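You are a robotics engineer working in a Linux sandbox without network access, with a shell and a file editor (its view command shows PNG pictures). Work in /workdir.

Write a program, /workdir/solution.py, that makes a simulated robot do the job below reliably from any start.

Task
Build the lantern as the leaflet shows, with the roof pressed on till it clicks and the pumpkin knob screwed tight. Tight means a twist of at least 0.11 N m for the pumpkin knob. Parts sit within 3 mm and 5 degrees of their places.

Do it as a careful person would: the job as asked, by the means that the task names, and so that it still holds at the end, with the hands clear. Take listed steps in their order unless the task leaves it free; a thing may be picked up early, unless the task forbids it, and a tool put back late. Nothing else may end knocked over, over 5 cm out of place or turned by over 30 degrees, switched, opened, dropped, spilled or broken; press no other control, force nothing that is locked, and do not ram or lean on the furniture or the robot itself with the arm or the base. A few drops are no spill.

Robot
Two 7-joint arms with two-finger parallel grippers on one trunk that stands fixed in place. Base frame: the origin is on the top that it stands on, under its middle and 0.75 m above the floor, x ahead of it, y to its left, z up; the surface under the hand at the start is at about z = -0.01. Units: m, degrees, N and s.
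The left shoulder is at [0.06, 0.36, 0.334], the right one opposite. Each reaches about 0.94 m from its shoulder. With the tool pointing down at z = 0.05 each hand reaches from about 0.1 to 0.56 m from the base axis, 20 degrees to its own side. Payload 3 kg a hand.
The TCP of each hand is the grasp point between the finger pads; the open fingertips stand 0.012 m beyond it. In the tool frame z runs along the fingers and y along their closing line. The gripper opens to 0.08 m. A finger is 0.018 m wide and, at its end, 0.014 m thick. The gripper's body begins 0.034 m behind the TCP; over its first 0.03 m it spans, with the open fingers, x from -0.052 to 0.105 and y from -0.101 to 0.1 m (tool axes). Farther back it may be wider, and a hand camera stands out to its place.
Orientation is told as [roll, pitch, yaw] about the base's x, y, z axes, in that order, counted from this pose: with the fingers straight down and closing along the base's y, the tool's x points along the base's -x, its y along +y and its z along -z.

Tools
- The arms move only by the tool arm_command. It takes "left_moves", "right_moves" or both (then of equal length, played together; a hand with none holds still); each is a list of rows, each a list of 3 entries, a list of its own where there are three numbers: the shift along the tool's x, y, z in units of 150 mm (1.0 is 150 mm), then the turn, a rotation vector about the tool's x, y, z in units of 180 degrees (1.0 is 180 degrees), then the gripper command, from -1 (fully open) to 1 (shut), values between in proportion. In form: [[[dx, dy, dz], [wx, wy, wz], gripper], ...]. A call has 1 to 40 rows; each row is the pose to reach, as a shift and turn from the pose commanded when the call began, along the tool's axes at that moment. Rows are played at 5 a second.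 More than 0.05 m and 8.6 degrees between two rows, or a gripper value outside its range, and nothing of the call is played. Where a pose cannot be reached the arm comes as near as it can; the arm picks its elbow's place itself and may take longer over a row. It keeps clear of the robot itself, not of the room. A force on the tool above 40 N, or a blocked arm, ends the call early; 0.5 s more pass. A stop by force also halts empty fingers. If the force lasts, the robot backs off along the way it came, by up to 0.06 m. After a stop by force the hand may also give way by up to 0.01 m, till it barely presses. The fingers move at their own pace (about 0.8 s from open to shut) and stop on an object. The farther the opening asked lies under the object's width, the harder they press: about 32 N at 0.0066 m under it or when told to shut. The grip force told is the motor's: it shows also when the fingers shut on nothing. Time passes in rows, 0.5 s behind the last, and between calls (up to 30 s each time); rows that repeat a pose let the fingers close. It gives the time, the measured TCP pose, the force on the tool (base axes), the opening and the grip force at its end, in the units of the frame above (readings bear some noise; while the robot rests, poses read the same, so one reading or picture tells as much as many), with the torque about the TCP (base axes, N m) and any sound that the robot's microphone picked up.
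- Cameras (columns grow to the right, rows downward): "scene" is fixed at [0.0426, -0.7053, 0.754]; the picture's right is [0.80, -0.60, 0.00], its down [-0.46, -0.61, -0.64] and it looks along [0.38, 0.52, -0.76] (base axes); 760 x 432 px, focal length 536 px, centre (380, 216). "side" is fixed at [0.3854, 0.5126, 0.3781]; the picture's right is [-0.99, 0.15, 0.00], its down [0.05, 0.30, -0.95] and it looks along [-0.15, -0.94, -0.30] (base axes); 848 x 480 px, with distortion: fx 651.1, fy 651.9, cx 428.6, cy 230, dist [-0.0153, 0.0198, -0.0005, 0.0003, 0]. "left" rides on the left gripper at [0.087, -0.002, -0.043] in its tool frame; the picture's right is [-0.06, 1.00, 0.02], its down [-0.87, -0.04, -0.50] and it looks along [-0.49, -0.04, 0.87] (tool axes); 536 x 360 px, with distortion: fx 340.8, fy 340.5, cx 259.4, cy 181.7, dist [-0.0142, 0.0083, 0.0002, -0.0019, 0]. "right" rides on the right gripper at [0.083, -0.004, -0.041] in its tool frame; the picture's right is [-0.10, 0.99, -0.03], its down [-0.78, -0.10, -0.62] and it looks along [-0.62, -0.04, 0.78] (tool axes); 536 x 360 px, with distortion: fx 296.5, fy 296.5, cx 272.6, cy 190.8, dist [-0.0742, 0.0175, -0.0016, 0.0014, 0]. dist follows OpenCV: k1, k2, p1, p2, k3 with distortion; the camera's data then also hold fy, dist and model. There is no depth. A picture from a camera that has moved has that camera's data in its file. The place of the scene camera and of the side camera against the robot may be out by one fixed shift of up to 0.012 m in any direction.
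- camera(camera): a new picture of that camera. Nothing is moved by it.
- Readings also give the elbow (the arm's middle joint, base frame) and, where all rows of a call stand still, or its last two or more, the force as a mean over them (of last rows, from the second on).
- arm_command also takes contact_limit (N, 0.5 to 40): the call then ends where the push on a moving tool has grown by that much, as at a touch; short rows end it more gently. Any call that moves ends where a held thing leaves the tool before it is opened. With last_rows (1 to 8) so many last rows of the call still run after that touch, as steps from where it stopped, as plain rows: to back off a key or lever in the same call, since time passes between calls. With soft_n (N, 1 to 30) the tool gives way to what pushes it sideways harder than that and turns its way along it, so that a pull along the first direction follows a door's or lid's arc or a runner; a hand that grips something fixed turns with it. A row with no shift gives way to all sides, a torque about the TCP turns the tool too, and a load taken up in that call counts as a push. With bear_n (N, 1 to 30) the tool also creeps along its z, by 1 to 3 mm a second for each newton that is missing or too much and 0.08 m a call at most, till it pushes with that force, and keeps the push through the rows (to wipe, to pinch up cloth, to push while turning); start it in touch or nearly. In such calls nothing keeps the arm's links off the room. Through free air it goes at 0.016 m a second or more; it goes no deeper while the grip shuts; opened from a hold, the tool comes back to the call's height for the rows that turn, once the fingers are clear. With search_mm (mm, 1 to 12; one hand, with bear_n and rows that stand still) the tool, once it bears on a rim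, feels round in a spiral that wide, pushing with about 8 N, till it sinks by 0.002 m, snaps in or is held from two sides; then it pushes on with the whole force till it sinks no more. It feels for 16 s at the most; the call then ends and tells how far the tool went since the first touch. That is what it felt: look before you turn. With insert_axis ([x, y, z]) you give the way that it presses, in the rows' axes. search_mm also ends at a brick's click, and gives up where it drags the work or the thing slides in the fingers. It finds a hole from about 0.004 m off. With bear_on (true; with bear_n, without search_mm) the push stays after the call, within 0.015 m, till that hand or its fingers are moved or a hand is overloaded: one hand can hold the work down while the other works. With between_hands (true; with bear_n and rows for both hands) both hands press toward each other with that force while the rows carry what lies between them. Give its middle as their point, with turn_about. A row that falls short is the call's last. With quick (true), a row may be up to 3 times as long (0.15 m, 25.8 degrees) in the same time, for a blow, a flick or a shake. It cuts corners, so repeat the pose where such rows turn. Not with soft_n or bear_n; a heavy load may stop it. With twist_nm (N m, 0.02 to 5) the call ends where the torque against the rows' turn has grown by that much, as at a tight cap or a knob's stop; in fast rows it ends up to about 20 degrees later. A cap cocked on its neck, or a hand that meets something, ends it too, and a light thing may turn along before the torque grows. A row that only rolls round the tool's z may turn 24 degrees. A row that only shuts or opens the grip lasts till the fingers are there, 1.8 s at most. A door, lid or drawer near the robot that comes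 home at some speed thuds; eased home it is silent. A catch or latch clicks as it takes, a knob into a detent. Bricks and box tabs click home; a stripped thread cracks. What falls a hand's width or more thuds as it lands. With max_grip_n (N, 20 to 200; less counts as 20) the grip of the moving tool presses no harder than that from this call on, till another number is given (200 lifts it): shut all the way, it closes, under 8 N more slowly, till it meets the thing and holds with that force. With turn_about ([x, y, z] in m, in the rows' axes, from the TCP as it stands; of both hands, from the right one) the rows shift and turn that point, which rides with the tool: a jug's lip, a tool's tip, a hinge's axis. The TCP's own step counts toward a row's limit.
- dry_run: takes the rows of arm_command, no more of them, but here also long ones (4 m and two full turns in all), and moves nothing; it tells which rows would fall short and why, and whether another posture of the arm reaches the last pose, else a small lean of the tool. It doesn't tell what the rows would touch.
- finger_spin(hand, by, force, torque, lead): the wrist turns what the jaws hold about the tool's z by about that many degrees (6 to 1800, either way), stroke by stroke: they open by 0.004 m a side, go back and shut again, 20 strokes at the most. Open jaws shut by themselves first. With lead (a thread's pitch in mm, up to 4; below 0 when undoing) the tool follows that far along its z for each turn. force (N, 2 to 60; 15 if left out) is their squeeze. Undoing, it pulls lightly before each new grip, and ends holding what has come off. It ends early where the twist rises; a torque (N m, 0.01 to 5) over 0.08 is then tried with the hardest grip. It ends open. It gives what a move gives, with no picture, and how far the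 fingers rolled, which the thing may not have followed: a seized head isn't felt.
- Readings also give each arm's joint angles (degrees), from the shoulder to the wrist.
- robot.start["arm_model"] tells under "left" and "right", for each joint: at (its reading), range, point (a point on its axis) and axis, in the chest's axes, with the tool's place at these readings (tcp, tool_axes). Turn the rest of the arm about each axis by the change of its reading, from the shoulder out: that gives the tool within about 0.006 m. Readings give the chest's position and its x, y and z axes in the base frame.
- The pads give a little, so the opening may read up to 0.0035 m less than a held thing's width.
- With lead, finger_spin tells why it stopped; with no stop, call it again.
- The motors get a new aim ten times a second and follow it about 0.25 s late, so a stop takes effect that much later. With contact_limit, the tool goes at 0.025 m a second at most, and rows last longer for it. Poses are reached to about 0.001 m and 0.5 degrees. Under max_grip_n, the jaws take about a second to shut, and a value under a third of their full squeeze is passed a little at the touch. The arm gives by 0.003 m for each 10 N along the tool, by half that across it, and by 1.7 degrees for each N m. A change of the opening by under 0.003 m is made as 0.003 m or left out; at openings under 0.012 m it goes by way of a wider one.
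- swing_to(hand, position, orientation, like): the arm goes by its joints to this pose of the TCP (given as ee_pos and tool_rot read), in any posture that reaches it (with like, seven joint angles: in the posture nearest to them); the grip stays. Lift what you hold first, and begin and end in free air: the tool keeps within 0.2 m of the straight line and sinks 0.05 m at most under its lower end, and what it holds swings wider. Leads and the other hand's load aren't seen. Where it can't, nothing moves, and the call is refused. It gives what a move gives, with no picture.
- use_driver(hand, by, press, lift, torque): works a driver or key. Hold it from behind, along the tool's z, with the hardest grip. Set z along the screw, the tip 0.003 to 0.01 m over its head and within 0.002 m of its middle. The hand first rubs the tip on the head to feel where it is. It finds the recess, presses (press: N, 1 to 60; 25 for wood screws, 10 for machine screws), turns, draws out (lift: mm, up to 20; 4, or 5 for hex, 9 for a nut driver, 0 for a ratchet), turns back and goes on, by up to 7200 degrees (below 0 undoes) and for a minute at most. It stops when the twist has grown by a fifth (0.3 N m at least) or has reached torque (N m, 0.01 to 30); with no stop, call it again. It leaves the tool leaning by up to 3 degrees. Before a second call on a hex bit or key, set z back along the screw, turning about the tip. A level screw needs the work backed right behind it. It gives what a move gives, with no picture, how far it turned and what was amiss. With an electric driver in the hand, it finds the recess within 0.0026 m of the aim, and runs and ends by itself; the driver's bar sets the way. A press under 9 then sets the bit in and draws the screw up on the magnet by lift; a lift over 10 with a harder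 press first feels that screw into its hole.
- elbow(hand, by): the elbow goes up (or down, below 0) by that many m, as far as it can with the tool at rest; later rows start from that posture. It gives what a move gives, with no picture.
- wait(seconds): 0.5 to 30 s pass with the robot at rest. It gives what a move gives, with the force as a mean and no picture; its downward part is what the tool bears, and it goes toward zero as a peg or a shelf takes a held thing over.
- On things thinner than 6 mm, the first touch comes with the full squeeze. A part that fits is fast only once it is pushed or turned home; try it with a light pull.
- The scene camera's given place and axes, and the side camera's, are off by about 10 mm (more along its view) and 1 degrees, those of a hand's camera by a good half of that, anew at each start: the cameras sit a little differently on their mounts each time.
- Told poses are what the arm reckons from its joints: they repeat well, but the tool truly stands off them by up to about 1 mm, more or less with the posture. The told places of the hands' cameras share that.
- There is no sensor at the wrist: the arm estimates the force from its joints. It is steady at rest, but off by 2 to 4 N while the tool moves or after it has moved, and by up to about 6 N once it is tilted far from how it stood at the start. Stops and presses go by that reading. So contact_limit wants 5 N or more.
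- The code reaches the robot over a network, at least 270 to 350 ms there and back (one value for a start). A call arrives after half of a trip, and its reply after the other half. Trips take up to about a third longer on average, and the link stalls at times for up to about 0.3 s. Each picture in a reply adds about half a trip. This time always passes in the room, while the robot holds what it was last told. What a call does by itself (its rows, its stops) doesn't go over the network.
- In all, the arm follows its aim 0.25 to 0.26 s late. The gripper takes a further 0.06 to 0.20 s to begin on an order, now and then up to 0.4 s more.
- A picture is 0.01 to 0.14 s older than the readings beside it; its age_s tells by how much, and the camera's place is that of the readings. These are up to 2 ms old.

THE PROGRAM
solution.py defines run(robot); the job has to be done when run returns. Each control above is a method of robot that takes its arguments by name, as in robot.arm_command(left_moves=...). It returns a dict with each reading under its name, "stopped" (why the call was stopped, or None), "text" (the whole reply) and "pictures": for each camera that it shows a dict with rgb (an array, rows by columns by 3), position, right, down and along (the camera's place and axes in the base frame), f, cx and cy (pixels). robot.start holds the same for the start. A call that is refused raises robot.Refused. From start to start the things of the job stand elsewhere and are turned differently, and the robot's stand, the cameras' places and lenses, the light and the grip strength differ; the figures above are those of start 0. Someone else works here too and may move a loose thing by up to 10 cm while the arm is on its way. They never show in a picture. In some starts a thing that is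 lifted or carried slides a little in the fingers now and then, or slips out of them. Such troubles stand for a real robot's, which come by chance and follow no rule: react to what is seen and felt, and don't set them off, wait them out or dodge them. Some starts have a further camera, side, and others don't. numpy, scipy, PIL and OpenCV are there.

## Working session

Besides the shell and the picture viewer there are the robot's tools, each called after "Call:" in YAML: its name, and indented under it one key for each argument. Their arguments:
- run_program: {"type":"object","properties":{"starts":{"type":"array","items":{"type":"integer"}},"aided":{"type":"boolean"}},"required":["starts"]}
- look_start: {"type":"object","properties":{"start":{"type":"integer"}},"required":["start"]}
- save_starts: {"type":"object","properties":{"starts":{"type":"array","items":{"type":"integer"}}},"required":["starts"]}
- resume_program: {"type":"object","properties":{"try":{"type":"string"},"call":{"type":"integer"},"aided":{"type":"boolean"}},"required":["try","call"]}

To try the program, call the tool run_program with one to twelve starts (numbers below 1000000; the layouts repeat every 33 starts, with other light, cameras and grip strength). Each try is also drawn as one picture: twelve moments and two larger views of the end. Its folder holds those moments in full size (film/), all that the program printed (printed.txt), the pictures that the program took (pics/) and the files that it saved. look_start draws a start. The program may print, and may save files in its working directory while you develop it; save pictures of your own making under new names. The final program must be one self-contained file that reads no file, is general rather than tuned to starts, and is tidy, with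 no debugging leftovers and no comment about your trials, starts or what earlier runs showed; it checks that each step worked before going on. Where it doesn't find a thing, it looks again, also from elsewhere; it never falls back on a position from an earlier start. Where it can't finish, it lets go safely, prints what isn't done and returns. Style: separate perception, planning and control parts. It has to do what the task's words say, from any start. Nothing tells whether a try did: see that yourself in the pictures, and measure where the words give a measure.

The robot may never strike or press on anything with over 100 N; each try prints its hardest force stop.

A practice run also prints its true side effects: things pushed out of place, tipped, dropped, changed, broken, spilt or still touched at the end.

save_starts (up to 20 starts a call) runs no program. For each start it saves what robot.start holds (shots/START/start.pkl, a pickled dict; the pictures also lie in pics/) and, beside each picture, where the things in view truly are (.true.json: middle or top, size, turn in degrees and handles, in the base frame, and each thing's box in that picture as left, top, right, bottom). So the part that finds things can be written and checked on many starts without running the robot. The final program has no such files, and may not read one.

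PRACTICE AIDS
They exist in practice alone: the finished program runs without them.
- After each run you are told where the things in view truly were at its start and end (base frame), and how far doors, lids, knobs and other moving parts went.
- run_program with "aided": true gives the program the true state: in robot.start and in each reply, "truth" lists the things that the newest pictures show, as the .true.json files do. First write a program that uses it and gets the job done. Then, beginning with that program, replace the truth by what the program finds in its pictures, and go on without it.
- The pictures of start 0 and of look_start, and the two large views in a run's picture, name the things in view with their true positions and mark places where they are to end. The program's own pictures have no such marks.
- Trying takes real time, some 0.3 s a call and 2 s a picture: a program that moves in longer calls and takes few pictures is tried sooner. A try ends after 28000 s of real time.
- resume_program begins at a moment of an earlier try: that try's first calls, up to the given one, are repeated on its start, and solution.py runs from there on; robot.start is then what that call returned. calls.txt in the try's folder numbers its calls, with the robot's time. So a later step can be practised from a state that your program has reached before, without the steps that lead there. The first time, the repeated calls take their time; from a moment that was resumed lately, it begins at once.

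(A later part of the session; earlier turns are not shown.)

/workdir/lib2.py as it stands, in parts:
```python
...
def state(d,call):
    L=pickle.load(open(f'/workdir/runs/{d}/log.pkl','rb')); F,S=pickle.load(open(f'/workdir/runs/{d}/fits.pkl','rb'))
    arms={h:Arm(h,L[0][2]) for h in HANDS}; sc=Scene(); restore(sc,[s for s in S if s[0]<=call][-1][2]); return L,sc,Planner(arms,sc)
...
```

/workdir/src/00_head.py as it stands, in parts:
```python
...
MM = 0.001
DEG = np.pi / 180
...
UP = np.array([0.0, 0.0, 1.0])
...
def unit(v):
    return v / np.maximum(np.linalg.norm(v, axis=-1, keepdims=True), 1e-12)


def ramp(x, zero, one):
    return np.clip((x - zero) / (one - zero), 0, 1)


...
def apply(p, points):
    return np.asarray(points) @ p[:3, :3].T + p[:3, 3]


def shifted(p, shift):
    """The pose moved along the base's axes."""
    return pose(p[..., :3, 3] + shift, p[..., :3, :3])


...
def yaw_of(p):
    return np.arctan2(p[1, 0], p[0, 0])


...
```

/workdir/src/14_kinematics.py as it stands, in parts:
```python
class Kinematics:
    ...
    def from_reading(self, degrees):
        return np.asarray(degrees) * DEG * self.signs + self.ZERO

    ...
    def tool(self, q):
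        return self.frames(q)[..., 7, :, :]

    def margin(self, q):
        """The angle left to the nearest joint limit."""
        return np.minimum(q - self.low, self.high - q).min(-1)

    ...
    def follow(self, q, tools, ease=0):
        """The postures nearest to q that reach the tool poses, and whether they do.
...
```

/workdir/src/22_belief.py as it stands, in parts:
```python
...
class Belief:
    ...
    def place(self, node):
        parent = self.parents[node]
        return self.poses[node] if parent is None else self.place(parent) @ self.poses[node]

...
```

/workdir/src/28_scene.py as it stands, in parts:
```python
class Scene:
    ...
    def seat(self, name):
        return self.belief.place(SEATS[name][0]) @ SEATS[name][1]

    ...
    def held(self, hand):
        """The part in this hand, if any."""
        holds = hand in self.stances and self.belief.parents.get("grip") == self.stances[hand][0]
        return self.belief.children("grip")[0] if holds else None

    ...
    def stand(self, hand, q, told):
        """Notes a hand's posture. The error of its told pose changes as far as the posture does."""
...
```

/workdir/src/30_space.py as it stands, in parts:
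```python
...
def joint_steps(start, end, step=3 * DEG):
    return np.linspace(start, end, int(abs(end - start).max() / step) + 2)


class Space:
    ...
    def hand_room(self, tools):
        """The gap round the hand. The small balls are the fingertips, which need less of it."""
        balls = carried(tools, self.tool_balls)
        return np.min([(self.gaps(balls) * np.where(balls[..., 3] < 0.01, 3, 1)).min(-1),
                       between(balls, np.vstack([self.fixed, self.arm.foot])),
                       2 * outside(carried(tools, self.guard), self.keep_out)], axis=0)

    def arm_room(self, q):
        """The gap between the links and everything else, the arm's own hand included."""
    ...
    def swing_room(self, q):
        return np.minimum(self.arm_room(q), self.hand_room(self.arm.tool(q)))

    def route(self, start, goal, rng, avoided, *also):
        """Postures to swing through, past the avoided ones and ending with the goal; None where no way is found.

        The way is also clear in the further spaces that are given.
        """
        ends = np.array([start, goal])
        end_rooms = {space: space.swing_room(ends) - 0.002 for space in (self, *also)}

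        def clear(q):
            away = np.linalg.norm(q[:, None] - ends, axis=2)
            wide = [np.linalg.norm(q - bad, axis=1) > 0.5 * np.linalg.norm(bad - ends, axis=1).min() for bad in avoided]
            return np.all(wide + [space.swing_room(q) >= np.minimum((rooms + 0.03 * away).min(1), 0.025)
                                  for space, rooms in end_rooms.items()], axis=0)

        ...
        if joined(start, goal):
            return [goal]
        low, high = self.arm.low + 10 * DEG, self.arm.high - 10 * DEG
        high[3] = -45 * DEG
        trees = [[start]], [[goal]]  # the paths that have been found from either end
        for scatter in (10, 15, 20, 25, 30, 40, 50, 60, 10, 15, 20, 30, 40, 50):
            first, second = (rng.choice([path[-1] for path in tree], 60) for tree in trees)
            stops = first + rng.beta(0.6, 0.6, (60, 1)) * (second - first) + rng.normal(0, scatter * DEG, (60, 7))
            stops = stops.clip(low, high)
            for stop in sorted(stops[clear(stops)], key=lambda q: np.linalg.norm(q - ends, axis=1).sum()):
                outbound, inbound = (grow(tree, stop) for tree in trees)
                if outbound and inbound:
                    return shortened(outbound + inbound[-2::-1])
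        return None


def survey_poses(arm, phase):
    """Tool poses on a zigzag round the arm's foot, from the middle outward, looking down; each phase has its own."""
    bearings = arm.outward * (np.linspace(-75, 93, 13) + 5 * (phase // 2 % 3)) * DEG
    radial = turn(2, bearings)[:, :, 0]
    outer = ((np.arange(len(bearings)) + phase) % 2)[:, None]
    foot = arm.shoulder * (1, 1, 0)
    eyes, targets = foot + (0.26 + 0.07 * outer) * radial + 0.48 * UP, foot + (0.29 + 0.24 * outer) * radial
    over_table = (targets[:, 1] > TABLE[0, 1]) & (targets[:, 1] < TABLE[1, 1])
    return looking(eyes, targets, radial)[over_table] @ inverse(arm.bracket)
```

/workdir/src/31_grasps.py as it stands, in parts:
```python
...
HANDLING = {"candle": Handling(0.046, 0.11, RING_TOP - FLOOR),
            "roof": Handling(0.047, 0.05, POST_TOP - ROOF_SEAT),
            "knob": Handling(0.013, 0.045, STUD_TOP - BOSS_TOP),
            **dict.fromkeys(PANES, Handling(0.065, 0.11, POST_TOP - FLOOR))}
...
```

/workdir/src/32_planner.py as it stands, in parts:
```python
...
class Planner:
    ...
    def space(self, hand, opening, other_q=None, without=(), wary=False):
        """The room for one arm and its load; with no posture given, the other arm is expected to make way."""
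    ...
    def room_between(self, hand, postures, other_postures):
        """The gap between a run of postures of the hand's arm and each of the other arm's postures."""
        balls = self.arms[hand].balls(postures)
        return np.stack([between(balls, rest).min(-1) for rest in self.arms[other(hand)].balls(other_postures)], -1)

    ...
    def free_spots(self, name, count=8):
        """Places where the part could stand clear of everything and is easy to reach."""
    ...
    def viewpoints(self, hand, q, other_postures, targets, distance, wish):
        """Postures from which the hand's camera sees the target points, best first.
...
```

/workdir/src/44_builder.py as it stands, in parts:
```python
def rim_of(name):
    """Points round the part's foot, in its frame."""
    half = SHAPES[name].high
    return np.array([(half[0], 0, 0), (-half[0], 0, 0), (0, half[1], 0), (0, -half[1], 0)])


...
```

Call:
save_starts:
  starts: [379]

```text
shots/379: start.pkl, pics/000_scene.true.json, pics/000_right.true.json, pics/000_left.true.json, pics/000_side.true.json
```

```bash
cd /workdir && cat lib2.py && cat exp/res.py && cat exp/x4.py && cat mk && ls runs | grep -E "start(16|49|82|115|148|181|214|247|280|313|346|379)$" && ls runs/056_start346
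```

```text
import glob,json,pickle,sys,time
exec(''.join(open(f).read() for f in sorted(glob.glob('/workdir/src/*.py')))); exec(open('/workdir/exp/res.py').read())
np.set_printoptions(suppress=True,linewidth=200,precision=3)
def DEBUG(*a): pass
def state(d,call):
    L=pickle.load(open(f'/workdir/runs/{d}/log.pkl','rb')); F,S=pickle.load(open(f'/workdir/runs/{d}/fits.pkl','rb'))
    arms={h:Arm(h,L[0][2]) for h in HANDS}; sc=Scene(); restore(sc,[s for s in S if s[0]<=call][-1][2]); return L,sc,Planner(arms,sc)
def planmap(sc,marks=()):
    im=np.full((480,900,3),255,np.uint8)
    def px(p): return int((0.5-p[1])*600),int((0.7-p[0])*600)
    for c in sc.clutter[np.argsort(-sc.clutter[:,3])]: cv2.circle(im,px(c),2,(0,0,0) if c[3]==0 else (0,160,255) if c[3]<0.5 else (200,200,120),-1)
    for part in sc.belief.parts():
        for p in apply(sc.place(part),SHAPES[part].skin): cv2.circle(im,px(p),1,(0,160,0),-1)
    for m in marks: cv2.circle(im,px(m),8,(0,0,255),2)
    for y in (.36,-.36): cv2.circle(im,px((.06,y)),48,(255,0,0),1)
    return im

def restore(sc,st):
    sc.belief=Belief(st['poses'],st['parents'],st['cov']); sc.stances,sc.homes=dict(st['stances']),dict(st['homes']); c=st['clutter']; sc.clutter=np.pad(c,((0,0),(0,4-c.shape[1]))); sc.serial=itertools.count(10000)
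    sc.mapped=len(c)>0; sc.missing=list(st.get('missing',[])); sc.fallen=set(st.get('fallen',[])); sc.held_width=st.get('held_width',WIDTHS[(sc.belief.children('grip')+['knob'])[0]])
def resumed(robot,d,call):
    L=pickle.load(open(f'/workdir/runs/{d}/log.pkl','rb')); F,S=pickle.load(open(f'/workdir/runs/{d}/fits.pkl','rb'))
    robot.start={**L[0][2],**{k:v for k,v in robot.wait(seconds=.5).items() if k.endswith('_width')}}; SPY.log[0]=('start',{},robot.start); B=Builder(robot); B.rig.rest(); B.rig.aim={h:B.rig.tool(h) for h in HANDS}
    st=[s for s in S if s[0]<=call][-1][2]; restore(B.scene,st); B.done=st['done']; B.fast=st.get('fast',set())
    for h in filter(B.scene.held,HANDS): B.rig.opening[h]=0
    return B
def T(name):
    t=[t for t in SPY.camera(camera='scene').get('truth',[])+SPY.camera(camera='left').get('truth',[]) if t['name']==name]; print('TRUTH',t[:1]); return t[0] if t else None

def _run(robot):
    B=resumed(robot,'048_start280',1008)
    B.MOST_STEPS=40; B.mount('knob'); B.retire(); print(B.done)
#!/bin/bash
# mk [extra files]: builds solution.py from src plus extras; without extras, the DEBUG lines are left out
cd /workdir
if [ $# = 0 ]; then cat src/*.py | grep -v '^ *DEBUG(' > solution.py; else cat src/*.py "$@" > solution.py; fi
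python3 -m py_compile solution.py
026_start16
036_start16
037_start16
037_start49
041_start115
041_start49
041_start82
042_start148
042_start181
042_start214
047_start247
048_start280
051_start280
052_start313
056_start346
056_start379
calls.txt
film
film.png
fits.pkl
log.pkl
pics
printed.txt
solution.py
```

```bash
cd /workdir && cat src/15_robot.py && cat exp/dev.py
```

```text
def beads(start, end, radius, count):
    """A row of balls (x, y, z, radius)."""
    return np.column_stack([np.linspace(start, end, count), np.full(count, radius)])


def carried(poses, balls):
    """The balls as they lie under each of the poses."""
    centres = balls[:, :3] @ np.swapaxes(poses[..., :3, :3], -1, -2) + poses[..., None, :3, 3]
    return np.concatenate([centres, np.broadcast_to(balls[:, 3:], centres.shape[:-1] + (1,))], -1)


def between(first, second):
    """The least gap between two sets of balls."""
    least, a = np.inf, first[..., :3]
    for some in np.array_split(second, second.shape[-2] // 16 + 1, axis=-2):
        b = np.swapaxes(some[..., :3], -1, -2)
        squares = (a * a).sum(-1)[..., None] + (b * b).sum(-2)[..., None, :] - 2 * a @ b
        least = np.minimum(least, (np.sqrt(abs(squares)) - first[..., 3:] - some[..., None, :, 3]).min((-1, -2)))
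    return least


def outside(balls, drums):
    """The least gap between the balls and upright drums (x, y, z, radius, half height)."""
    off = balls[..., None, :3] - drums[:, :3]
    sideways, lengthwise = np.hypot(off[..., 0], off[..., 1]) - drums[:, 3], abs(off[..., 2]) - drums[:, 4]
    return (np.hypot(sideways.clip(0), lengthwise.clip(0)) - balls[..., 3:]).min((-1, -2))


def ball_depth(balls, eye, directions):
    """How far the rays run from the eye before they meet a ball (inf: never)."""
    centres = balls[:, :3] - eye
    along = directions @ centres.T
    inside = balls[:, 3] ** 2 - (centres ** 2).sum(1) + along ** 2
    entry = along - np.sqrt(inside.clip(0))
    return np.where((inside > 0) & (entry > 0.01), entry, np.inf).min(-1)


def tool_pose(reading, hand):
    rot = Rotation.from_euler("xyz", reading[hand + "_tool_rot"], degrees=True).as_matrix()
    return pose(reading[hand + "_ee_pos"], rot @ TOOL_DOWN)


def camera_pose(picture):
    axes = np.stack([picture["right"], picture["down"], picture["along"]], axis=1)
    return pose(picture["position"], Rotation.from_matrix(axes).as_matrix())


POLE = np.vstack([beads((0, 0, 0.12), (-0.25, 0, 0.9), 0.033, 22),
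                  beads((-0.24, -0.04, 0.97), (-0.24, 0.04, 0.97), 0.16, 2)])
POLE_FOOT = Shape(turned(BLACK, [(0.06, 0), (0.047, 0.08)]), block(BLACK, (-0.11, 0.068), (-0.04, 0.04), (0.1, 0.124)))
TRUNK = np.vstack([POLE, beads((0, 0, 0.015), (0, 0, 0.075), 0.06, 3),
                   beads((0.04, 0, 0.11), (-0.08, 0, 0.11), 0.042, 4)])


class Arm(Kinematics):
    """An arm with its body as balls. The links are the right arm's; the left arm is its mirror image."""

    LINKS = [np.vstack(rows) for rows in (
        [beads((0, -0.075, 0), (0, -0.02, 0), 0.06, 2)],
        [beads((0, 0, 0.02), (0, -0.012, 0.077), 0.065, 2), beads((0, -0.07, 0.03), (0, -0.18, 0), 0.062, 3)],
        [beads((0, 0, -0.1), (0.04, 0.03, -0.04), 0.06, 2), beads((0.08, 0.02, 0), (0.078, 0.058, 0), 0.06, 2)],
        [beads((0, 0, 0.02), (0, 0, 0.06), 0.056, 2), beads((-0.05, 0.04, 0.025), (-0.082, 0.1, 0), 0.06, 2)],
        [beads((0, 0, -0.22), (0, 0.035, -0.18), 0.056, 2), beads((0, 0.075, -0.14), (0, 0.09, -0.05), 0.04, 3),
         beads((0, 0.04, 0), (0, 0.08, 0), 0.053, 2)],
        [beads((0, 0, 0.008), (0.045, 0, 0), 0.053, 2), beads((0.088, 0.035, 0), (0.088, -0.015, 0), 0.05, 2)])]
    LINK_BALLS = sum(map(len, LINKS))
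    FOOT = np.vstack([beads((0, 0, -0.22), (0, 0, -0.04), 0.062, 6), beads((0, 0, -0.3), (0, 0, -0.26), 0.072, 2),
                      beads((-0.09, 0, -0.3), (-0.04, 0, -0.3), 0.082, 2)])
    KEEP_OUT = np.array([(0.0055, 0.0063, -0.237, 0.0905, 0.06), (-0.069, 0.002, -0.258, 0.091, 0.037)])
    HAND = np.vstack([beads((-0.008, -0.09, -0.046), (-0.008, 0.09, -0.046), 0.013, 13),
                      beads((0.008, -0.09, -0.046), (0.008, 0.09, -0.046), 0.013, 13),
                      beads((0, -0.078, -0.078), (0, 0.078, -0.078), 0.031, 7),
                      beads((0, 0, -0.105), (0, 0, -0.14), 0.047, 2),
                      beads((0, 0.045, -0.127), (0, 0.068, -0.125), 0.027, 2),
                      beads((-0.043, -0.012, -0.053), (-0.043, 0.012, -0.053), 0.0125, 2),
                      beads((-0.038, 0, -0.068), (-0.038, 0, -0.074), 0.02, 2)])
    ROUGH_HAND = np.vstack([beads((0, -0.06, -0.07), (0, 0.06, -0.07), 0.052, 3),
                            beads((0, -0.03, -0.01), (0, 0.03, -0.01), 0.028, 2),
                            beads((0.05, 0, -0.07), (0.095, 0, -0.055), 0.028, 2),
                            beads((0, 0, -0.13), (0, 0.04, -0.125), 0.05, 2)])

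    def __init__(self, hand, start):
        super().__init__(hand, start)
        self.outward = np.sign(self.shoulder[1])
        self.body = [balls * np.where(np.arange(4) == 1 + k % 2, -self.outward, 1)
                     for k, balls in enumerate(self.LINKS)]
        self.bracket = inverse(tool_pose(start, hand)) @ camera_pose(start["pictures"][hand])
        camera = apply(self.bracket, (0, 0, -0.015))
        self.hand = np.vstack([self.HAND, beads((0.04, 0, -0.08), camera, 0.012, 4), beads(camera, camera, 0.023, 1)])
        self.foot = carried(pose(self.shoulder), self.FOOT)
        self.keep_out = self.KEEP_OUT * (1, -self.outward, 1, 1, 1) + np.pad(self.shoulder, (0, 2))
        self.plate = block(BLACK, (-0.16, 0.095), (-0.095, 0.095), (-MM, 0)).skin(0.008) + self.shoulder * (1, 1, 0)

    def gripper(self, opening):
        """The balls of the hand and its fingers, in the tool's frame."""
        tip, root = opening / 2 + 0.007, opening / 2 + 0.013
        return np.vstack([self.hand] + [rows for side in (-1, 1) for rows in (
            beads((0, side * tip, 0.003), (0, side * tip, -0.007), 0.0095, 2),
            beads((-0.0115, side * (tip + 0.007), 0.012), (0.0115, side * (tip + 0.007), 0.012), 0, 2),
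            beads((0, side * root, -0.018), (0, side * root, -0.03), 0.014, 2))])

    @staticmethod
    def guard(opening):
        """The hand as the robot reckons it when it keeps it out of the drums round the arms' feet."""
        side = opening / 2 / MM
        quarter = np.array([(6, side + 11, 6, 11), (6, side + 16, -13, 6), (7, 86, -47, 19), (7, 45, -47, 19)])
        half = np.vstack([quarter, quarter * (-1, 1, 1, 1),
                          (0, 79, -78, 28), (-53, 16, -45, 3), (108, 12, -68, 5), (95, 11, -51, 6)])
        return np.vstack([half, half * (1, -1, 1, 1)]) * MM

    def balls(self, q, hand=ROUGH_HAND):
        """The balls of the moving links from the shoulder out, then those given for the hand."""
        frames = self.frames(q)
        return np.concatenate([carried(frames[..., i, :, :], balls) for i, balls in enumerate(self.body)]
                              + [carried(frames[..., 7, :, :], hand)], axis=-2)




import pickle, time, traceback
np.set_printoptions(suppress=True,linewidth=220,precision=4)
class Spy:
    def __init__(s,r):
        s.r=r; s.start=r.start; s.Refused=r.Refused; s.log=[('start',{},r.start)]; s.fits=[]; s.states=[]; s.t0=time.process_time(); s.truth=r.start.get('truth')
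    def __getattr__(s,n):
        def f(**k):
            try: r=getattr(s.r,n)(**k)
            except s.r.Refused as e:
                s.log.append((n,k,str(e))); print('  #',n,'REFUSED',str(e)[:300]); raise
            s.log.append((n,k,r)); h=k.get('hand') or k.get('camera') or ('left' if 'left_moves' in k else 'right' if 'right_moves' in k else None)
            if r.get('truth'): s.truth=r['truth']
            extra={a:b for a,b in r.items() if not a.startswith(('left_','right_','chest','left joints','right joints')) and a not in('text','pictures','truth','time','stops so far') and b}
            if n=='camera': print('  #%d'%(len(s.log)-1),n,h,'cpu %.0f'%(time.process_time()-s.t0))
            elif n=='dry_run': print('  #%d'%(len(s.log)-1),n,h,extra)
            elif h: print('  #%d'%(len(s.log)-1),n,h,r['time'],r[h+'_ee_pos'],r[h+'_tool_rot'],'q',np.round(r[h+'_joint angles']).astype(int),('dq %.0f'%abs(np.subtract(k['like'],r[h+'_joint angles'])).max() if 'like' in k else ''),'F',r[h+'_contact_force'],r[h+'_torque'][2],'g',r[h+'_gripper_width'],r[h+'_gripper_force'],extra or '')
            elif extra: print('  #%d'%(len(s.log)-1),n,extra)
            return r
        return f
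def DEBUG(kind,*a):
    n=len(SPY.log)-1
    if kind=='update':
        views,b,tally,names=a
        print('  update',' '.join('%s%s=%s'%('*'*(p in names),p.split()[0],'+'.join('%d/%d~%d'%tuple(c) for c in (t if len(t)<3 else [t.sum(0)]))) for p,t in tally.items() if t[:,1].sum()>10 or p in names))
        SPY.fits.append((n,dict(b.poses),dict(b.parents),[(v.hand,v.stance) for v in views]))
    elif kind=='chosen': SPY.fits.append((n,dict(a[1].poses),dict(a[1].parents),[(v.hand,v.stance) for v in a[0]]))
    elif kind=='find': print('  find',a[0],np.sort(a[1])[::-1][:4].round(2))
    elif kind=='plan': print('  PLAN',a[0],[m and (m.hand,m.name.split()[0],round(float(m.cost),1),round(m.width/MM),(m.grasp[:3,3]/MM).round().tolist(),m.grasp[:3,2].round(1).tolist(),(m.postures[-1]/DEG).round().astype(int).tolist()) for m in a[1:]])
    elif kind=='slip':
        sc=a[1].scene; SPY.wait(seconds=1.5); r=SPY.camera(camera='scene')
        T=[t for t in (r.get('truth') or []) if t['name'].endswith({'knob':'pumpkin knob'}.get(a[0],a[0]))]
        print('SLIP',a[0],(sc.belief.place(a[0])[:3,3]/MM).round()); print('  truth',T[:1])
    elif kind=='step':
        print('STEP',a[0],'at',n,'cpu %.0f'%(time.process_time()-SPY.t0)); s=a[1].scene
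        SPY.states.append((n,a[0],dict(poses=dict(s.belief.poses),parents=dict(s.belief.parents),cov=s.belief.cov.copy(),stances=dict(s.stances),clutter=s.clutter,homes=dict(s.homes),done=list(a[1].done),missing=list(s.missing),fallen=set(s.fallen),held_width=s.held_width,fast=set(a[1].fast))))
    else: print('  '+kind,*[(x/MM).round(2).tolist() if isinstance(x,np.ndarray) else x for x in a])
_run=run
def run(robot):
    global SPY
    SPY=Spy(robot)
    try: _run(SPY)
    except Exception: print('CRASH',traceback.format_exc())
    finally:
        for n,k,r in SPY.log:
            if isinstance(r,dict):
                for p in (r.get('pictures') or {}).values():
                    if p['rgb'].ndim==3: p['rgb']=cv2.imencode('.jpg',p['rgb'],[cv2.IMWRITE_JPEG_QUALITY,95,cv2.IMWRITE_JPEG_SAMPLING_FACTOR,cv2.IMWRITE_JPEG_SAMPLING_FACTOR_444])[1].ravel()
        pickle.dump(SPY.log,open('log.pkl','wb')); pickle.dump((SPY.fits,SPY.states),open('fits.pkl','wb')); print(' '*4000)
```

```bash
cd /workdir && grep -n -E "STEP|Setback|PLAN" runs/056_start346/printed.txt | cut -c1-200 | sed -n '/roof/,$p' | head -30; for d in 056_start346 052_start313 051_start280 048_start280 047_start247 042_start214 042_start181 042_start148; do echo $d $(grep -c "finds no way" runs/$d/printed.txt) $(grep -c "frame was not" runs/$d/printed.txt); done; echo; grep -l "finds no way" runs/0[45]*/printed.txt | while read f; do echo $f $(grep -c "finds no way" $f); done
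```

```text
969:STEP roof at 807 cpu 126
970:  PLAN roof [('left', 'roof', 3.1, 35, [0.0, 0.0, 49.0], [-0.3, 0.2, -0.9], [-63, 73, -13, -49, -7, 130, 67]), ('left', 'roof', 3.1, 35, [0.0, 0.0, 49.0], [-0.3, 0.2, -0.9], [-63, 73, -13, -49, -7
987:STEP roof at 823 cpu 139
996:STEP roof at 831 cpu 139
997:  PLAN roof [('left', 'roof', 1.8, 35, [0.0, 0.0, 47.0], [0.0, 0.0, -1.0], [-58, 78, -37, -42, 40, 112, 171]), None]
1010:STEP roof at 843 cpu 143
1075:STEP knob at 898 cpu 148
1076:  PLAN knob [None, None]
1077:Setback: neither hand has room to get the knob to its seat
1078:STEP knob at 898 cpu 190
1079:  PLAN knob [None, None]
1080:Setback: neither hand has room to get the knob to its seat
1081:STEP knob at 898 cpu 228
1082:  PLAN shove [('right', 'knob', 7.5, 0, [-6.0, -3.0, 47.0], [-0.7, -0.3, -0.6], [-64, 14, 33, -172, -56, 125, -123])]
1093:Setback: the right hand did not get hold of the knob
1094:STEP knob at 908 cpu 267
1115:STEP knob at 930 cpu 271
1116:  PLAN shove [('right', 'knob', 15.4, 0, [6.0, 1.0, 47.0], [0.8, 0.1, -0.6], [-63, 14, 32, -172, -56, 125, -123])]
1128:Setback: the right hand did not get hold of the knob
1129:STEP knob at 941 cpu 311
1149:STEP knob at 962 cpu 315
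1150:  PLAN knob [None, None]
1199:Setback: neither hand has room to get the knob to its seat
1200:STEP knob at 1029 cpu 446
1201:  PLAN shove [('right', 'knob', 7.3, 0, [6.0, 5.0, 47.0], [0.8, -0.3, -0.6], [-38, 16, 4, -166, -32, 126, 37])]
1219:STEP knob at 1046 cpu 480
1237:STEP knob at 1065 cpu 483
1238:  PLAN knob [('right', 'knob', 4.8, 30, [-0.0, -4.0, 19.0], [0.0, 0.6, -0.8], [-38, 15, 12, -170, -50, 145, 9]), ('right', 'knob', 4.8, 30, [-0.0, -4.0, 19.0], [0.0, 0.6, -0.8], [-38, 15, 12, -17
1252:STEP knob at 1078 cpu 501
1263:STEP knob at 1088 cpu 502
056_start346 0 0
052_start313 0 0
051_start280 1 0
048_start280 0 0
047_start247 0 0
042_start214 0 0
042_start181 0 0
042_start148 1 0

runs/042_start145/printed.txt 1
runs/042_start148/printed.txt 1
runs/051_start280/printed.txt 1
runs/056_start379/printed.txt 45
```

```bash
cd /workdir && sed -n 1010,1030p runs/056_start346/printed.txt | cut -c1-200; cat > /tmp/t1.py <<'E'
exec(open('/workdir/lib2.py').read())
L,sc,P=state('056_start346',843)
print(sc.belief.place('frame')[:3,3], yaw_of(sc.belief.place('frame'))/DEG, sc.held('left'), sc.caution)
A=P.arms['left']; R=P.arms['right']
q=A.from_reading([-22,18,114,160,147,-32,46]); qr=R.from_reading([-103,-10,2,51,1,100,0])
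print(q/DEG, A.low/DEG, A.high/DEG, A.tool(q)[:3,3])
sp=P.space('left',0.035,qr)
print('room',sp.arm_room(q),sp.hand_room(A.tool(q)))
goal=A.from_reading([73,21,-1,113,1,46,-39]); print('goal room',sp.arm_room(goal),sp.hand_room(A.tool(goal)))
rng=np.random.default_rng(0)
for g in (goal,P.parks['left'][0],P.parks['left'][5]):
  for k in range(3):
    t=time.time(); r=sp.route(q,g,rng,[]); print(None if r is None else len(r),round(time.time()-t,1))
way=[[-27,13,116,162,152,-27,40],[9,-38,72,131,142,-19,-7],[62,-48,25,157,133,-17,-7],[116,-77,45,165,151,-23,-48],[153,-64,64,141,148,-20,-90]]
way=[q]+[A.from_reading(w) for w in way]
for a,b in zip(way,way[1:]): print((b/DEG).round(), (sp.swing_room(joint_steps(a,b,8*DEG))/MM).round())
E
python3 /tmp/t1.py
```

```text
STEP roof at 843 cpu 143
  #844 arm_command left 1368.0 [0.2907, -0.4013, 0.2055] [0.1, -0.1, 105.2] q [  58   65   37   42  -34   81 -172]  F [0.4, -0.8, 0.0] -0.13 g 0.035 36.5 
  #845 swing_to left 1371.6 [0.2761, -0.1486, 0.2271] [-26.1, -18.5, 168.3] q [  35   32   39   94  -16   92 -117] dq 1 F [0.2, -0.3, -0.8] -0.22 g 0.035 36.8 
  #846 swing_to left 1373.9 [0.2847, 0.175, 0.5041] [-43.3, -39.1, -167.6] q [  46  -11   -4  108   -3  138 -142] dq 1 F [0.4, -0.2, 0.5] -0.31 g 0.035 36.7 
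  #847 swing_to left 1378.7 [0.4712, 0.3598, 0.9047] [-0.1, -39.9, 0.3] q [  0 -10   0  49   0 100   0] dq 1 F [0.3, -2.0, -0.5] 0.04 g 0.035 36.5 
  #848 swing_to right 1381.2 [0.3532, -0.7117, 0.7393] [0.2, -22.4, -50.0] q [-48 -17  -2  82   0  93   0] dq 2 F [-1.0, 1.8, 0.3] 0.08 g 0.016 0.1 
  #849 swing_to right 1384.3 [-0.0102, -0.7644, 0.9043] [0.2, -40.0, -99.9] q [-96 -10  -3  50  -1 100   0] dq 4 F [-0.9, 2.5, -0.9] 0.09 g 0.016 0.0 
  #850 swing_to left 1386.3 [0.4567, 0.0208, 0.6677] [-1.4, -10.1, -57.0] q [ 19  -3  19  74   6 100 -18] dq 11 F [0.6, -1.0, 0.2] 0.02 g 0.035 37.2 
  #851 swing_to left 1388.7 [0.2484, -0.223, 0.1743] [0.2, -0.1, -140.8] q [ 70  22   3 113  -1  44 -68] dq 3 F [0.7, -1.4, 0.7] -0.04 g 0.035 36.4 
  #852 dry_run left {}
  #853 swing_to right 1392.4 [0.2289, -0.7833, 0.6142] [-7.9, -9.9, -0.3] q [-89 -22  13 102  12  89 -74] dq 2 F [-0.1, 0.6, -2.1] 0.02 g 0.016 0.0 
  #854 swing_to right 1395.2 [0.2802, -0.5674, 0.2801] [5.1, -21.2, 79.9] q [ -80  -33   28  153   25   79 -149] dq 1 F [-0.7, -2.7, -1.2] 0.23 g 0.016 0.0 
  #855 swing_to right 1396.8 [0.2984, -0.4458, 0.1934] [2.7, -40.4, 94.0] q [ -66  -22   29  162   36   76 -158] dq 3 F [0.9, -2.2, -1.9] 0.26 g 0.016 0.0 
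  #857 camera left cpu 145
  #858 camera right cpu 146
  update *frame=58/95~37+104/139~35 holder=0/0~0+14/15~0 yellow=0/0~0+17/17~0 purple=9/34~0+9/10~0 green=0/0~0+44/45~0 *roof=152/162~8+82/86~2
  misfit roof [[0.42, 0.32, -35.64], [0.42, 0.33, -36.05], [0.42, 0.32, -35.9], [0.41, 0.32, -35.79]]
  #859 arm_command left 1402.4 [0.2491, -0.2222, 0.1391] [-0.1, -0.1, -141.0] q [ 69  26   3 114  -2  41 -68]  F [0.6, -2.0, 1.1] -0.18 g 0.035 37.0 
  #861 camera left cpu 146
  #862 camera right cpu 146
  update *frame=56/98~42+80/118~38 green=0/0~0+39/45~6 *roof=126/162~34+75/85~7
[ 0.249 -0.223 -0.007] 24.144113277497492 roof 1.0
[  22.   18. -114. -160. -147.  212.  -46.] [-164.  -99. -164. -174. -164.    1. -119.] [164.  99. 164.  -6. 164. 213. 209.] [0.099 0.144 0.148]
room 0.031419352520749275 0.03363927807680379
goal room 0.04 0.04
None 6.4
None 6.6
None 9.6
None 7.5
None 9.2
None 8.6
None 10.7
None 8.3
None 7.5
[  27.   13. -116. -162. -152.  207.  -40.] [31. 20.]
[  -9.  -38.  -72. -131. -142.  199.    7.] [20. 22.  8. 37. 40. 40. 40. 40.]
[ -62.  -48.  -25. -157. -133.  197.    7.] [40. 40. 40. 40. 40. 40. 40. 40.]
[-116.  -77.  -45. -165. -151.  203.   48.] [ 40.  40.  40.  34. -19.   3.  29.  40.]
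[-153.  -64.  -64. -141. -148.  200.   90.] [40. 40. 40. 40. 40. 40. 40.]
```

```bash
cd /workdir && cat > /tmp/t2.py <<'E'
exec(open('/workdir/lib2.py').read())
L,sc,P=state('056_start346',843)
A=P.arms['left']; R=P.arms['right']
q=A.from_reading([-22,18,114,160,147,-32,46]); qr=R.from_reading([-103,-10,2,51,1,100,0])
sp=P.space('left',0.035,qr)
goal=A.from_reading([73,21,-1,113,1,46,-39])
for j in range(7):
  for s in (-1,1):
    qq=q+np.outer(np.arange(0,90,6)*DEG*s,np.eye(7)[j]); ok=A.margin(qq)>0
    print(j,s,(sp.swing_room(qq)/MM).round()[ok])
import inspect
src=open('/workdir/src/30_space.py').read()
a=src.index('    def route('); b=src.index('def survey_poses')
import textwrap
code=textwrap.dedent(src[a:b]).replace("        for stop in sorted(","        print(scatter,len(trees[0]),len(trees[1]),clear(stops).sum())\n        for stop in sorted(")
exec(code); rng=np.random.default_rng(0)
route(sp,q,goal,rng,[])
E
python3 /tmp/t2.py
```

```text
0 -1 [ 31.  29.  15.  -4. -26. -39. -26.  -1.  21.  18.  12.   7.   4.   2.   2.]
0 1 [31. 31. 18. -6. -6. -3. -5. -8.  5. 13. 24. 31. 31. 31. 31.]
1 -1 [31. 31. 20.  4.  3.  0. -2. -7. -4.  3. 14. 15. 10.  6.  1.]
1 1 [ 31.  24.  15.   7.  -1.   3.  -5. -12. -17. -24. -29. -31. -32. -28.]
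2 -1 [ 31.  25.  12.  -0.  -9. -24. -23.  -5.  23.]
2 1 [ 31.  29.  22.  -1.  -8.  -7.  -4.  -4.  -5.   2.  -5. -12. -18. -23. -26.]
3 -1 [ 31.   0. -38.]
3 1 [31. -7. 12. 25. 32. 40. 40. 40. 18. 10. 15. 26. 37. 40. 40.]
4 -1 [31. 27. 24.]
4 1 [31. 26. 18.  8.  9. 15. 23. 30. 36. 40. 40. 40. 35. 28. 21.]
5 -1 [ 31.  11.  -9. -23. -38. -33. -28. -35. -40. -41. -46. -54. -52. -53. -55.]
5 1 [31.]
6 -1 [31. 28. 23. 18. 14. 12. 15. 21. 28. 31. 31. 31. 31.]
6 1 [31. 31. 31. 31. 31. 31. 31. 27. 21. 15. 12. 14. 18. 17. 16.]
10 1 1 13
15 1 14 10
20 1 24 11
25 1 35 13
30 1 48 18
40 1 64 16
50 1 77 17
60 1 89 14
10 1 99 23
15 1 122 22
20 1 144 25
30 1 169 14
40 1 181 17
50 1 194 15
```

```bash
cd /workdir && cat src/14_kinematics.py | sed -n 1,98p; cat > /tmp/t3.py <<'E'
exec(open('/workdir/lib2.py').read())
L,sc,P=state('056_start346',843)
A=P.arms['left']; R=P.arms['right']
q=A.from_reading([-22,18,114,160,147,-32,46]); qr=R.from_reading([-103,-10,2,51,1,100,0])
sp=P.space('left',0.035,qr)
goal=A.from_reading([73,21,-1,113,1,46,-39])
src=open('/workdir/src/30_space.py').read()
a=src.index('    def route('); b=src.index('def survey_poses')
import textwrap
code=textwrap.dedent(src[a:b]).replace("        stops = stops.clip(low, high)\n","""        hemmed_in = (first if len(trees[0]) <= len(trees[1]) else second)[:20]
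        raised = shifted(self.arm.tool(hemmed_in), rng.normal(0.05 * UP, 0.07, (20, 3)))
        stops = np.vstack([stops.clip(low, high), self.arm.follow(hemmed_in, raised)[0].clip(self.arm.low+3*DEG,self.arm.high-3*DEG)])
        N.append((len(trees[0]),len(trees[1])))
""")
exec(code); rng=np.random.default_rng(0)
for k in range(8):
    N=[]; t=time.time(); r=route(sp,q,goal,rng,[]); print(None if r is None else len(r),round(time.time()-t,1),N)
    if r is not None and k<3: print((np.array(r)/DEG).round(), A.tool(np.array(r))[:,:3,3])
E
python3 /tmp/t3.py
```

```text
class Kinematics:
    """One arm. Joint vectors follow its Denavit-Hartenberg table, not the readings."""

    UPPER, FORE, CRANK, WRIST, TOOL = 0.316, 0.384, 0.0825, 0.088, 0.207
    CHAIN = ((0, 0, 0), (0, 0, -90), (0, UPPER, 90), (CRANK, 0, 90),
             (-CRANK, FORE, -90), (0, 0, 90), (WRIST, 0, 90))
    ZERO = np.array([0, 0, 0, 0, 0, 180, 0]) * DEG
    FLANGE = pose((0, 0, TOOL), turn(2, np.pi))

    def __init__(self, hand, start):
        model = start["arm_model"][hand]
        self.shoulder = np.add(start["chest position"], model["point"][0])
        mirror = np.sign(model["axis"][0][2])
        self.signs = np.array([mirror, 1, mirror, -1, mirror, -1, mirror])
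        ends = self.from_reading(np.transpose(model["range"]))
        self.low, self.high = ends.min(0), ends.max(0)
        self.links = [pose((a, 0, 0), turn(0, twist * DEG)) @ pose((0, 0, d))
                      for a, d, twist in self.CHAIN]

    def from_reading(self, degrees):
        return np.asarray(degrees) * DEG * self.signs + self.ZERO

    def to_reading(self, q):
        return (q - self.ZERO) * self.signs / DEG

    def frames(self, q):
        """Poses of the seven links and the tool, shaped (..., 8, 4, 4)."""
        frame, out = pose(self.shoulder), []
        for i, link in enumerate(self.links):
            frame = frame @ link @ pose(rot=turn(2, q[..., i]))
            out.append(frame)
        return np.stack(out + [frame @ self.FLANGE], axis=-3)

    def tool(self, q):
        return self.frames(q)[..., 7, :, :]

    def margin(self, q):
        """The angle left to the nearest joint limit."""
        return np.minimum(q - self.low, self.high - q).min(-1)

    def solve(self, tools, step=4 * DEG):
        """All postures for the tool poses, sampled over the last joint: (pose index, joints)."""
        a, d3, d5 = self.CRANK, self.UPPER, self.FORE
        rolls = np.arange(self.low[6] + step / 2, self.high[6], step)
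        index = np.repeat(np.arange(len(tools)), len(rolls))
        q7 = np.tile(rolls, len(tools))
        last = (tools @ inverse(self.FLANGE))[index]
        rot6 = last[:, :3, :3] @ turn(2, -q7) @ turn(0, -np.pi / 2)
        to_shoulder = self.shoulder - last[:, :3, 3] + self.WRIST * rot6[:, :, 0]
        v = np.einsum("nij,ni->nj", rot6, to_shoulder)
        k_cos, k_sin = d3 * d5 - a * a, -a * (d3 + d5)
        bend = ((v ** 2).sum(1) - 2 * a * a - d3 * d3 - d5 * d5) / (2 * np.hypot(k_cos, k_sin))
        q4 = np.arctan2(k_sin, k_cos) - np.arccos(np.clip(bend, -1, 1))
        u, w = a - a * np.cos(q4) - d3 * np.sin(q4), a * np.sin(q4) - d5 - d3 * np.cos(q4)
        ok = (abs(bend) < 1) & (abs(v[:, 2]) < u) & (q4 > self.low[3])
        index, q7, q4, rot6, v, u, w = (x[ok] for x in (index, q7, q4, rot6, v, u, w))
        found = []
        twist = np.arcsin(v[:, 2] / u)
        for q5 in (twist, wrap(np.pi - twist)):
            q6 = np.arctan2(w, u * np.cos(q5)) - np.arctan2(v[:, 1], v[:, 0])
            rot3 = (rot6 @ turn(2, -q6) @ turn(0, -np.pi / 2) @ turn(2, -q5) @ turn(0, np.pi / 2)
                    @ turn(2, -q4) @ turn(0, -np.pi / 2))
            for s in (1, -1):
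                found.append(np.stack([np.arctan2(s * rot3[:, 1, 2], s * rot3[:, 0, 2]),
                                       s * np.arccos(np.clip(rot3[:, 2, 2], -1, 1)),
                                       np.arctan2(s * rot3[:, 2, 1], -s * rot3[:, 2, 0]),
                                       q4, q5, q6 % (2 * np.pi), q7], axis=1))
        q, index = np.concatenate(found), np.tile(index, 4)
        ok = self.margin(q) > 0
        return index[ok], q[ok]

    def follow(self, q, tools, ease=0):
        """The postures nearest to q that reach the tool poses, and whether they do.

        For the first ease rounds the upper arm and the forearm untwist on the way.
        """
        for remaining in range(4 + ease, -1, -1):
            frames = self.frames(q)
            now = frames[:, 7]
            spin = 0.5 * np.cross(now[:, :3, :3], tools[:, :3, :3], axis=1).sum(2)
            error = np.hstack([tools[:, :3, 3] - now[:, :3, 3], spin])
            if not remaining:
                return q, np.linalg.norm(error, axis=1) < MM
            axes = frames[:, :7, :3, 2]
            jac = np.concatenate([np.cross(axes, now[:, None, :3, 3] - frames[:, :7, :3, 3]), axes], 2)
            wish = np.clip(-q, -0.3, 0.3) * (0, 0, 1, 0, 1, 0, 0) * (remaining > 4)
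            error -= (wish[:, None] @ jac)[:, 0]
            gram = np.swapaxes(jac, 1, 2) @ jac + 1e-5 * np.eye(6)
            q = q + np.clip(wish + (jac @ np.linalg.solve(gram, error[..., None]))[..., 0], -0.4, 0.4)

    def untwisted(self, q, tools):
        """Other postures for the same tool poses, with the elbow as upright as it goes."""
        wrists = self.frames(q)[:, 4, :3, 3] - self.shoulder
        seeds = q * (0, 0, 0, 1, 0, 1, 1)
        seeds[:, 0] = np.arctan2(wrists[:, 1], wrists[:, 0])
        return self.follow(seeds, tools, ease=6)[0]


5 6.4 [(1, 1), (1, 16), (1, 36), (1, 59), (1, 73), (1, 87), (2, 105)]
[[  59.   16. -138. -164. -154.  203.  -14.]
 [  65.   33. -149. -162. -155.  210.  -16.]
 [  44.   42. -118. -149. -137.  210.  -29.]
 [   8.    8.  -72. -145. -114.  187.  -31.]
 [ -73.   21.    1. -113.   -1.  134.   39.]] [[ 0.134  0.157  0.144]
 [ 0.115  0.12   0.219]
 [ 0.193  0.031  0.245]
 [ 0.328  0.006  0.165]
 [ 0.248 -0.222  0.185]]
6 15.5 [(1, 1), (2, 8), (2, 25), (3, 45), (3, 65), (3, 89), (4, 107), (4, 121), (4, 142), (4, 172), (4, 196)]
[[  58.   10. -147. -164. -154.  203.  -18.]
 [  50.   33. -139. -165. -140.  210.  -37.]
 [  35.   34. -106. -151. -134.  210.  -31.]
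 [  34.   19. -105. -150. -127.  203.  -40.]
 [ -56.   12.   -2. -124.   -9.  154.   35.]
 [ -73.   21.    1. -113.   -1.  134.   39.]] [[ 0.117  0.16   0.134]
 [ 0.116  0.123  0.19 ]
 [ 0.201  0.066  0.178]
 [ 0.25   0.049  0.173]
 [ 0.391 -0.166  0.234]
 [ 0.248 -0.222  0.185]]
8 14.8 [(1, 1), (2, 11), (2, 20), (3, 44), (3, 58), (3, 67), (4, 81), (5, 94), (7, 109), (9, 136), (9, 160), (12, 175), (14, 191), (19, 209)]
[[  37.   30. -150. -165. -157.  210.  -57.]
 [  -6.   75. -154. -164. -151.  203. -109.]
 [ -68.   96. -161. -142. -102.  210.  -56.]
 [ -17.   89. -154. -129. -151.  203.  -37.]
 [  -6.   89. -154. -132. -154.  203.  -77.]
 [  46.   63. -129. -125. -141.  203.  -62.]
 [   5.   10.  -67. -137. -111.  180.  -34.]
 [ -73.   21.    1. -113.   -1.  134.   39.]] [[ 0.     0.154  0.194]
 [-0.196  0.236  0.398]
 [-0.237  0.272  0.694]
 [-0.096  0.123  0.714]
 [-0.062  0.113  0.7  ]
 [ 0.299 -0.049  0.533]
 [ 0.359 -0.06   0.2  ]
 [ 0.248 -0.222  0.185]]
7 12.6 [(1, 1), (1, 14), (1, 37), (1, 58), (1, 74), (2, 88), (2, 101), (3, 115), (4, 133), (5, 158), (5, 174)]
8 13.1 [(1, 1), (1, 9), (1, 25), (2, 46), (2, 63), (2, 81), (3, 98), (3, 112), (6, 130), (16, 149), (32, 163)]
8 10.2 [(1, 1), (1, 13), (2, 26), (2, 46), (2, 72), (2, 93), (2, 118), (4, 132)]
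None 15.8 [(1, 1), (1, 12), (2, 23), (2, 42), (2, 54), (3, 62), (4, 77), (4, 87), (5, 104), (7, 130), (8, 151), (10, 168), (12, 180), (19, 193)]
None 16.5 [(1, 1), (2, 18), (2, 42), (2, 55), (2, 65), (2, 75), (2, 90), (2, 109), (2, 130), (3, 161), (3, 185), (3, 205), (6, 220), (14, 234)]
```

```bash
cd /workdir && cat > /tmp/t4.py <<'E'
exec(open('/workdir/lib2.py').read())
L,sc,P=state('056_start346',843)
A=P.arms['left']; R=P.arms['right']
qr=R.from_reading([-103,-10,2,51,1,100,0])
for goal in (A.from_reading([73,21,-1,113,1,46,-39]),A.from_reading([70,22,3,113,-1,44,-68])):
    T=A.tool(goal); seat=sc.seat('roof')
    sc.stand('left',goal,T)
    tools=np.array([shifted(T,-d*UP) for d in (0,0.03,0.05,0.06)])
    busy=A.follow(np.tile(goal,(4,1)),tools)[0]
    mouth=shifted(seat,(HANDLING['roof'].entry+0.0025)*UP); own=unit(T[:3,0]*(1,1,0))
    wish=lambda o:4*ramp(abs(o@own),0.45,1)+5*ramp(abs(o[:,2]-0.25),0.1,0.6)
    t=time.time(); V=P.viewpoints('right',qr,busy,apply(mouth,rim_of('roof')*.5),0.19,wish); print(len(V),time.time()-t)
    sp=P.space('right',0.08,goal)
    print('parks',(sp.swing_room(P.parks['right'])/MM).round(), (P.room_between('left',busy,P.parks['right'])/MM).round())
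    rng=np.random.default_rng(0)
    for v in V:
        t=time.time(); r=sp.route(qr,v,rng,[]); print((v/DEG).round(),sp.swing_room(v),None if r is None else len(r),round(time.time()-t,1))
print([s[:3,3] for s in P.free_spots('roof')])
E
python3 /tmp/t4.py
```

```text
6 0.7176637649536133
parks [29. 17. 25. 39. 40. 27. 16. 27. 40. 40.] [31. 18. 27. 47. 53. 29. 18. 29. 49. 72.]
[-144.   48.  -48. -155.  -12.  104.  -83.] 0.024327009223379926 3 0.3
[  23.  -17.  -28. -147.   10.  111. -143.] 0.039383142747239794 None 2.8
[  19.  -18.  -34. -163.   23.  118. -143.] 0.029462954423758167 None 3.1
[ 107.   -6.   17. -159.  -17.   92.  101.] 0.027606232030209045 None 2.7
[ 106.    7.   43. -163.  -43.   85.  -51.] 0.04 None 2.3
[ 125.   11.    3. -149.  -23.   77.   49.] 0.03464524466176336 None 2.6
6 0.7051453590393066
parks [23. 12. 22. 31. 40. 21. 12. 24. 32. 40.] [29. 17. 27. 39. 54. 27. 17. 29. 41. 62.]
[ -81.  -27.   45. -161.   41.   99. -163.] 0.03507925589257329 3 0.1
[  23.  -17.  -28. -147.   10.  111. -143.] 0.039383142747239794 None 2.4
[  19.  -32.  -37. -159.    3.  114. -127.] 0.04 None 2.3
[-144.   48.  -48. -155.  -12.  104.  -83.] 0.024327009223379926 4 0.5
[  25.  -11.  -49. -150.   18.  110. -147.] 0.02575457113492534 None 2.5
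[ 106.    7.   43. -163.  -43.   85.  -51.] 0.038831648360549385 None 1.9
[array([ 0.1  ,  0.16 , -0.007]), array([ 0.29 , -0.4  , -0.007])]
```

```bash
cd /workdir && cat > /tmp/t5.py <<'E'
exec(open('/workdir/lib2.py').read())
L,sc,P=state('056_start346',843)
A=P.arms['left']; R=P.arms['right']
q=A.from_reading([-22,18,114,160,147,-32,46]); qr=R.from_reading([-103,-10,2,51,1,100,0])
sp=P.space('left',0.035,qr)
goal=A.from_reading([73,21,-1,113,1,46,-39])
src=open('/workdir/src/30_space.py').read()
a=src.index('    def route('); b=src.index('def survey_poses')
import textwrap
cart=int(sys.argv[1])
for m in (0.012,0.008):
    code=textwrap.dedent(src[a:b]).replace("0.025)",str(m)+")").replace("        stops = stops.clip(low, high)\n",("""        hemmed_in = (first if len(trees[0]) <= len(trees[1]) else second)[:30]
        raised = shifted(self.arm.tool(hemmed_in), rng.normal(0.03 * UP, 0.05, (30, 3)))
        stops = np.vstack([stops.clip(low, high), self.arm.follow(hemmed_in, raised)[0].clip(self.arm.low+3*DEG,self.arm.high-3*DEG)])
""" if cart else "        stops = stops.clip(low, high)\n")+"        N.append((len(trees[0]),len(trees[1])))\n")
    exec(code); rng=np.random.default_rng(0)
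    for k in range(8):
        N=[]; t=time.time(); r=route(sp,q,goal,rng,[]); print(cart,m,None if r is None else len(r),round(time.time()-t,1),len(N),N[-1])
E
python3 /tmp/t5.py 0 > /tmp/o0 & python3 /tmp/t5.py 1 > /tmp/o1; wait; cat /tmp/o0 /tmp/o1
```

```text
0 0.012 4 5.9 5 (4, 67)
0 0.012 4 18.0 12 (6, 197)
0 0.012 4 1.5 2 (3, 19)
0 0.012 5 12.1 8 (4, 125)
0 0.012 3 4.6 4 (4, 42)
0 0.012 3 5.9 4 (5, 42)
0 0.012 3 1.7 1 (1, 1)
0 0.012 3 4.0 3 (4, 26)
0 0.008 3 3.8 3 (3, 37)
0 0.008 3 0.4 1 (1, 1)
0 0.008 4 0.4 1 (1, 1)
0 0.008 4 3.9 3 (1, 37)
0 0.008 4 7.5 6 (6, 85)
0 0.008 3 0.7 1 (1, 1)
0 0.008 5 1.8 2 (2, 20)
0 0.008 3 0.6 1 (1, 1)
1 0.012 4 3.3 2 (6, 22)
1 0.012 4 1.8 1 (1, 1)
1 0.012 5 1.2 1 (1, 1)
1 0.012 4 1.2 1 (1, 1)
1 0.012 4 1.4 1 (1, 1)
1 0.012 4 0.7 1 (1, 1)
1 0.012 4 1.4 1 (1, 1)
1 0.012 4 3.9 2 (3, 25)
1 0.008 5 3.4 1 (1, 1)
1 0.008 5 0.9 1 (1, 1)
1 0.008 4 4.5 2 (11, 17)
1 0.008 3 1.1 1 (1, 1)
1 0.008 4 1.0 1 (1, 1)
1 0.008 4 1.6 1 (1, 1)
1 0.008 4 1.6 1 (1, 1)
1 0.008 3 2.1 1 (1, 1)
```

```bash
cd /workdir && cat > /tmp/t6.py <<'E'
import glob,re
out=[]
for f in sorted(glob.glob('runs/0[3-5]*/printed.txt')):
    L=[l.strip() for l in open(f) if l.startswith(('STEP','Setback','The lantern','Not fitted'))]
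    if not any(l.startswith('STEP') for l in L): continue
    run=best=0; prev=None; msg=''
    for l in L:
        if l.startswith('Setback'):
            run+=1
            if run>best: best,msg=run,l
        elif l.startswith('STEP') and prev and prev.startswith('STEP'): run=0
        prev=l
    cpu=[int(x) for l in L for x in re.findall(r'cpu (\d+)',l)]
    if best>=3: out.append((best,f.split('/')[1],L[-1][:30],max(cpu or [0]),msg[:70]))
for o in sorted(out)[::-1][:25]: print(o)
E
python3 /tmp/t6.py; tail -5 runs/056_start379/calls.txt | cut -c1-200
```

```text
(140, '049_start256', 'Setback: the left hand cannot ', 406, 'Setback: the left hand cannot bring the knob to its seat')
(51, '048_start256', 'Not fitted: knob', 436, 'Setback: the left hand cannot bring the knob to its seat')
(45, '056_start379', 'STEP roof at 628 cpu 1429', 1429, 'Setback: the left arm finds no way')
(28, '042_start181', 'The lantern is built.', 814, 'Setback: the candle was not where it had been')
(26, '039_start6', 'Setback: the right hand cannot', 201, 'Setback: the right hand cannot bring the knob to its seat')
(20, '036_start6', 'Not fitted: knob', 215, 'Setback: the knob was not where it had been')
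(20, '036_start16', 'Not fitted: knob', 885, 'Setback: neither hand has room to get the knob to its seat')
(18, '037_start43', 'Not fitted: candle, yellow pan', 1637, 'Setback: neither hand has room to get the candle to its seat')
(8, '036_start20', 'Not fitted: knob', 722, 'Setback: the right arm cannot go on from this posture')
(6, '037_start6', 'Not fitted: knob', 907, 'Setback: the knob was not where it had been')
(6, '037_start53', 'Not fitted: knob', 816, 'Setback: the right arm cannot go on from this posture')
(6, '037_start20', 'The lantern is built.', 370, 'Setback: the right arm cannot go on from this posture')
(6, '036_start27', 'The lantern is built.', 240, 'Setback: the left arm finds no way')
(5, '048_start280', 'Not fitted: knob', 2178, 'Setback: neither hand has room to get the knob to its seat')
(4, '042_start148', 'The lantern is built.', 1120, 'Setback: the right arm cannot go on from this posture')
(4, '041_start82', 'Not fitted: knob', 1814, 'Setback: the right hand did not get hold of the knob')
(4, '041_start49', 'The lantern is built.', 648, 'Setback: the right hand did not get hold of the knob')
(4, '041_start142', 'The lantern is built.', 406, 'Setback: the right hand did not get hold of the candle')
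(4, '041_start115', 'Not fitted: knob', 1760, 'Setback: the right hand did not get hold of the knob')
(4, '037_start21', 'The lantern is built.', 170, 'Setback: the left arm finds no way')
(3, '056_start373', 'The lantern is built.', 327, 'Setback: the right hand did not get hold of the candle')
(3, '056_start346', 'The lantern is built.', 503, 'Setback: the right hand did not get hold of the knob')
(3, '053_start337', 'STEP orange pane at 592 cpu 14', 147, 'Setback: the candle met something on the way to its seat')
(3, '053_start335', 'STEP orange pane at 488 cpu 92', 92, 'Setback: the candle met something on the way to its seat')
(3, '047_start243', 'The lantern is built.', 168, 'Setback: the knob was not where it had been')
621 2271.0 s swing_to
622 2279.1 s swing_to
623 2305.4 s swing_to
624 2315.4 s swing_to
625 2341.1 s swing_to
```

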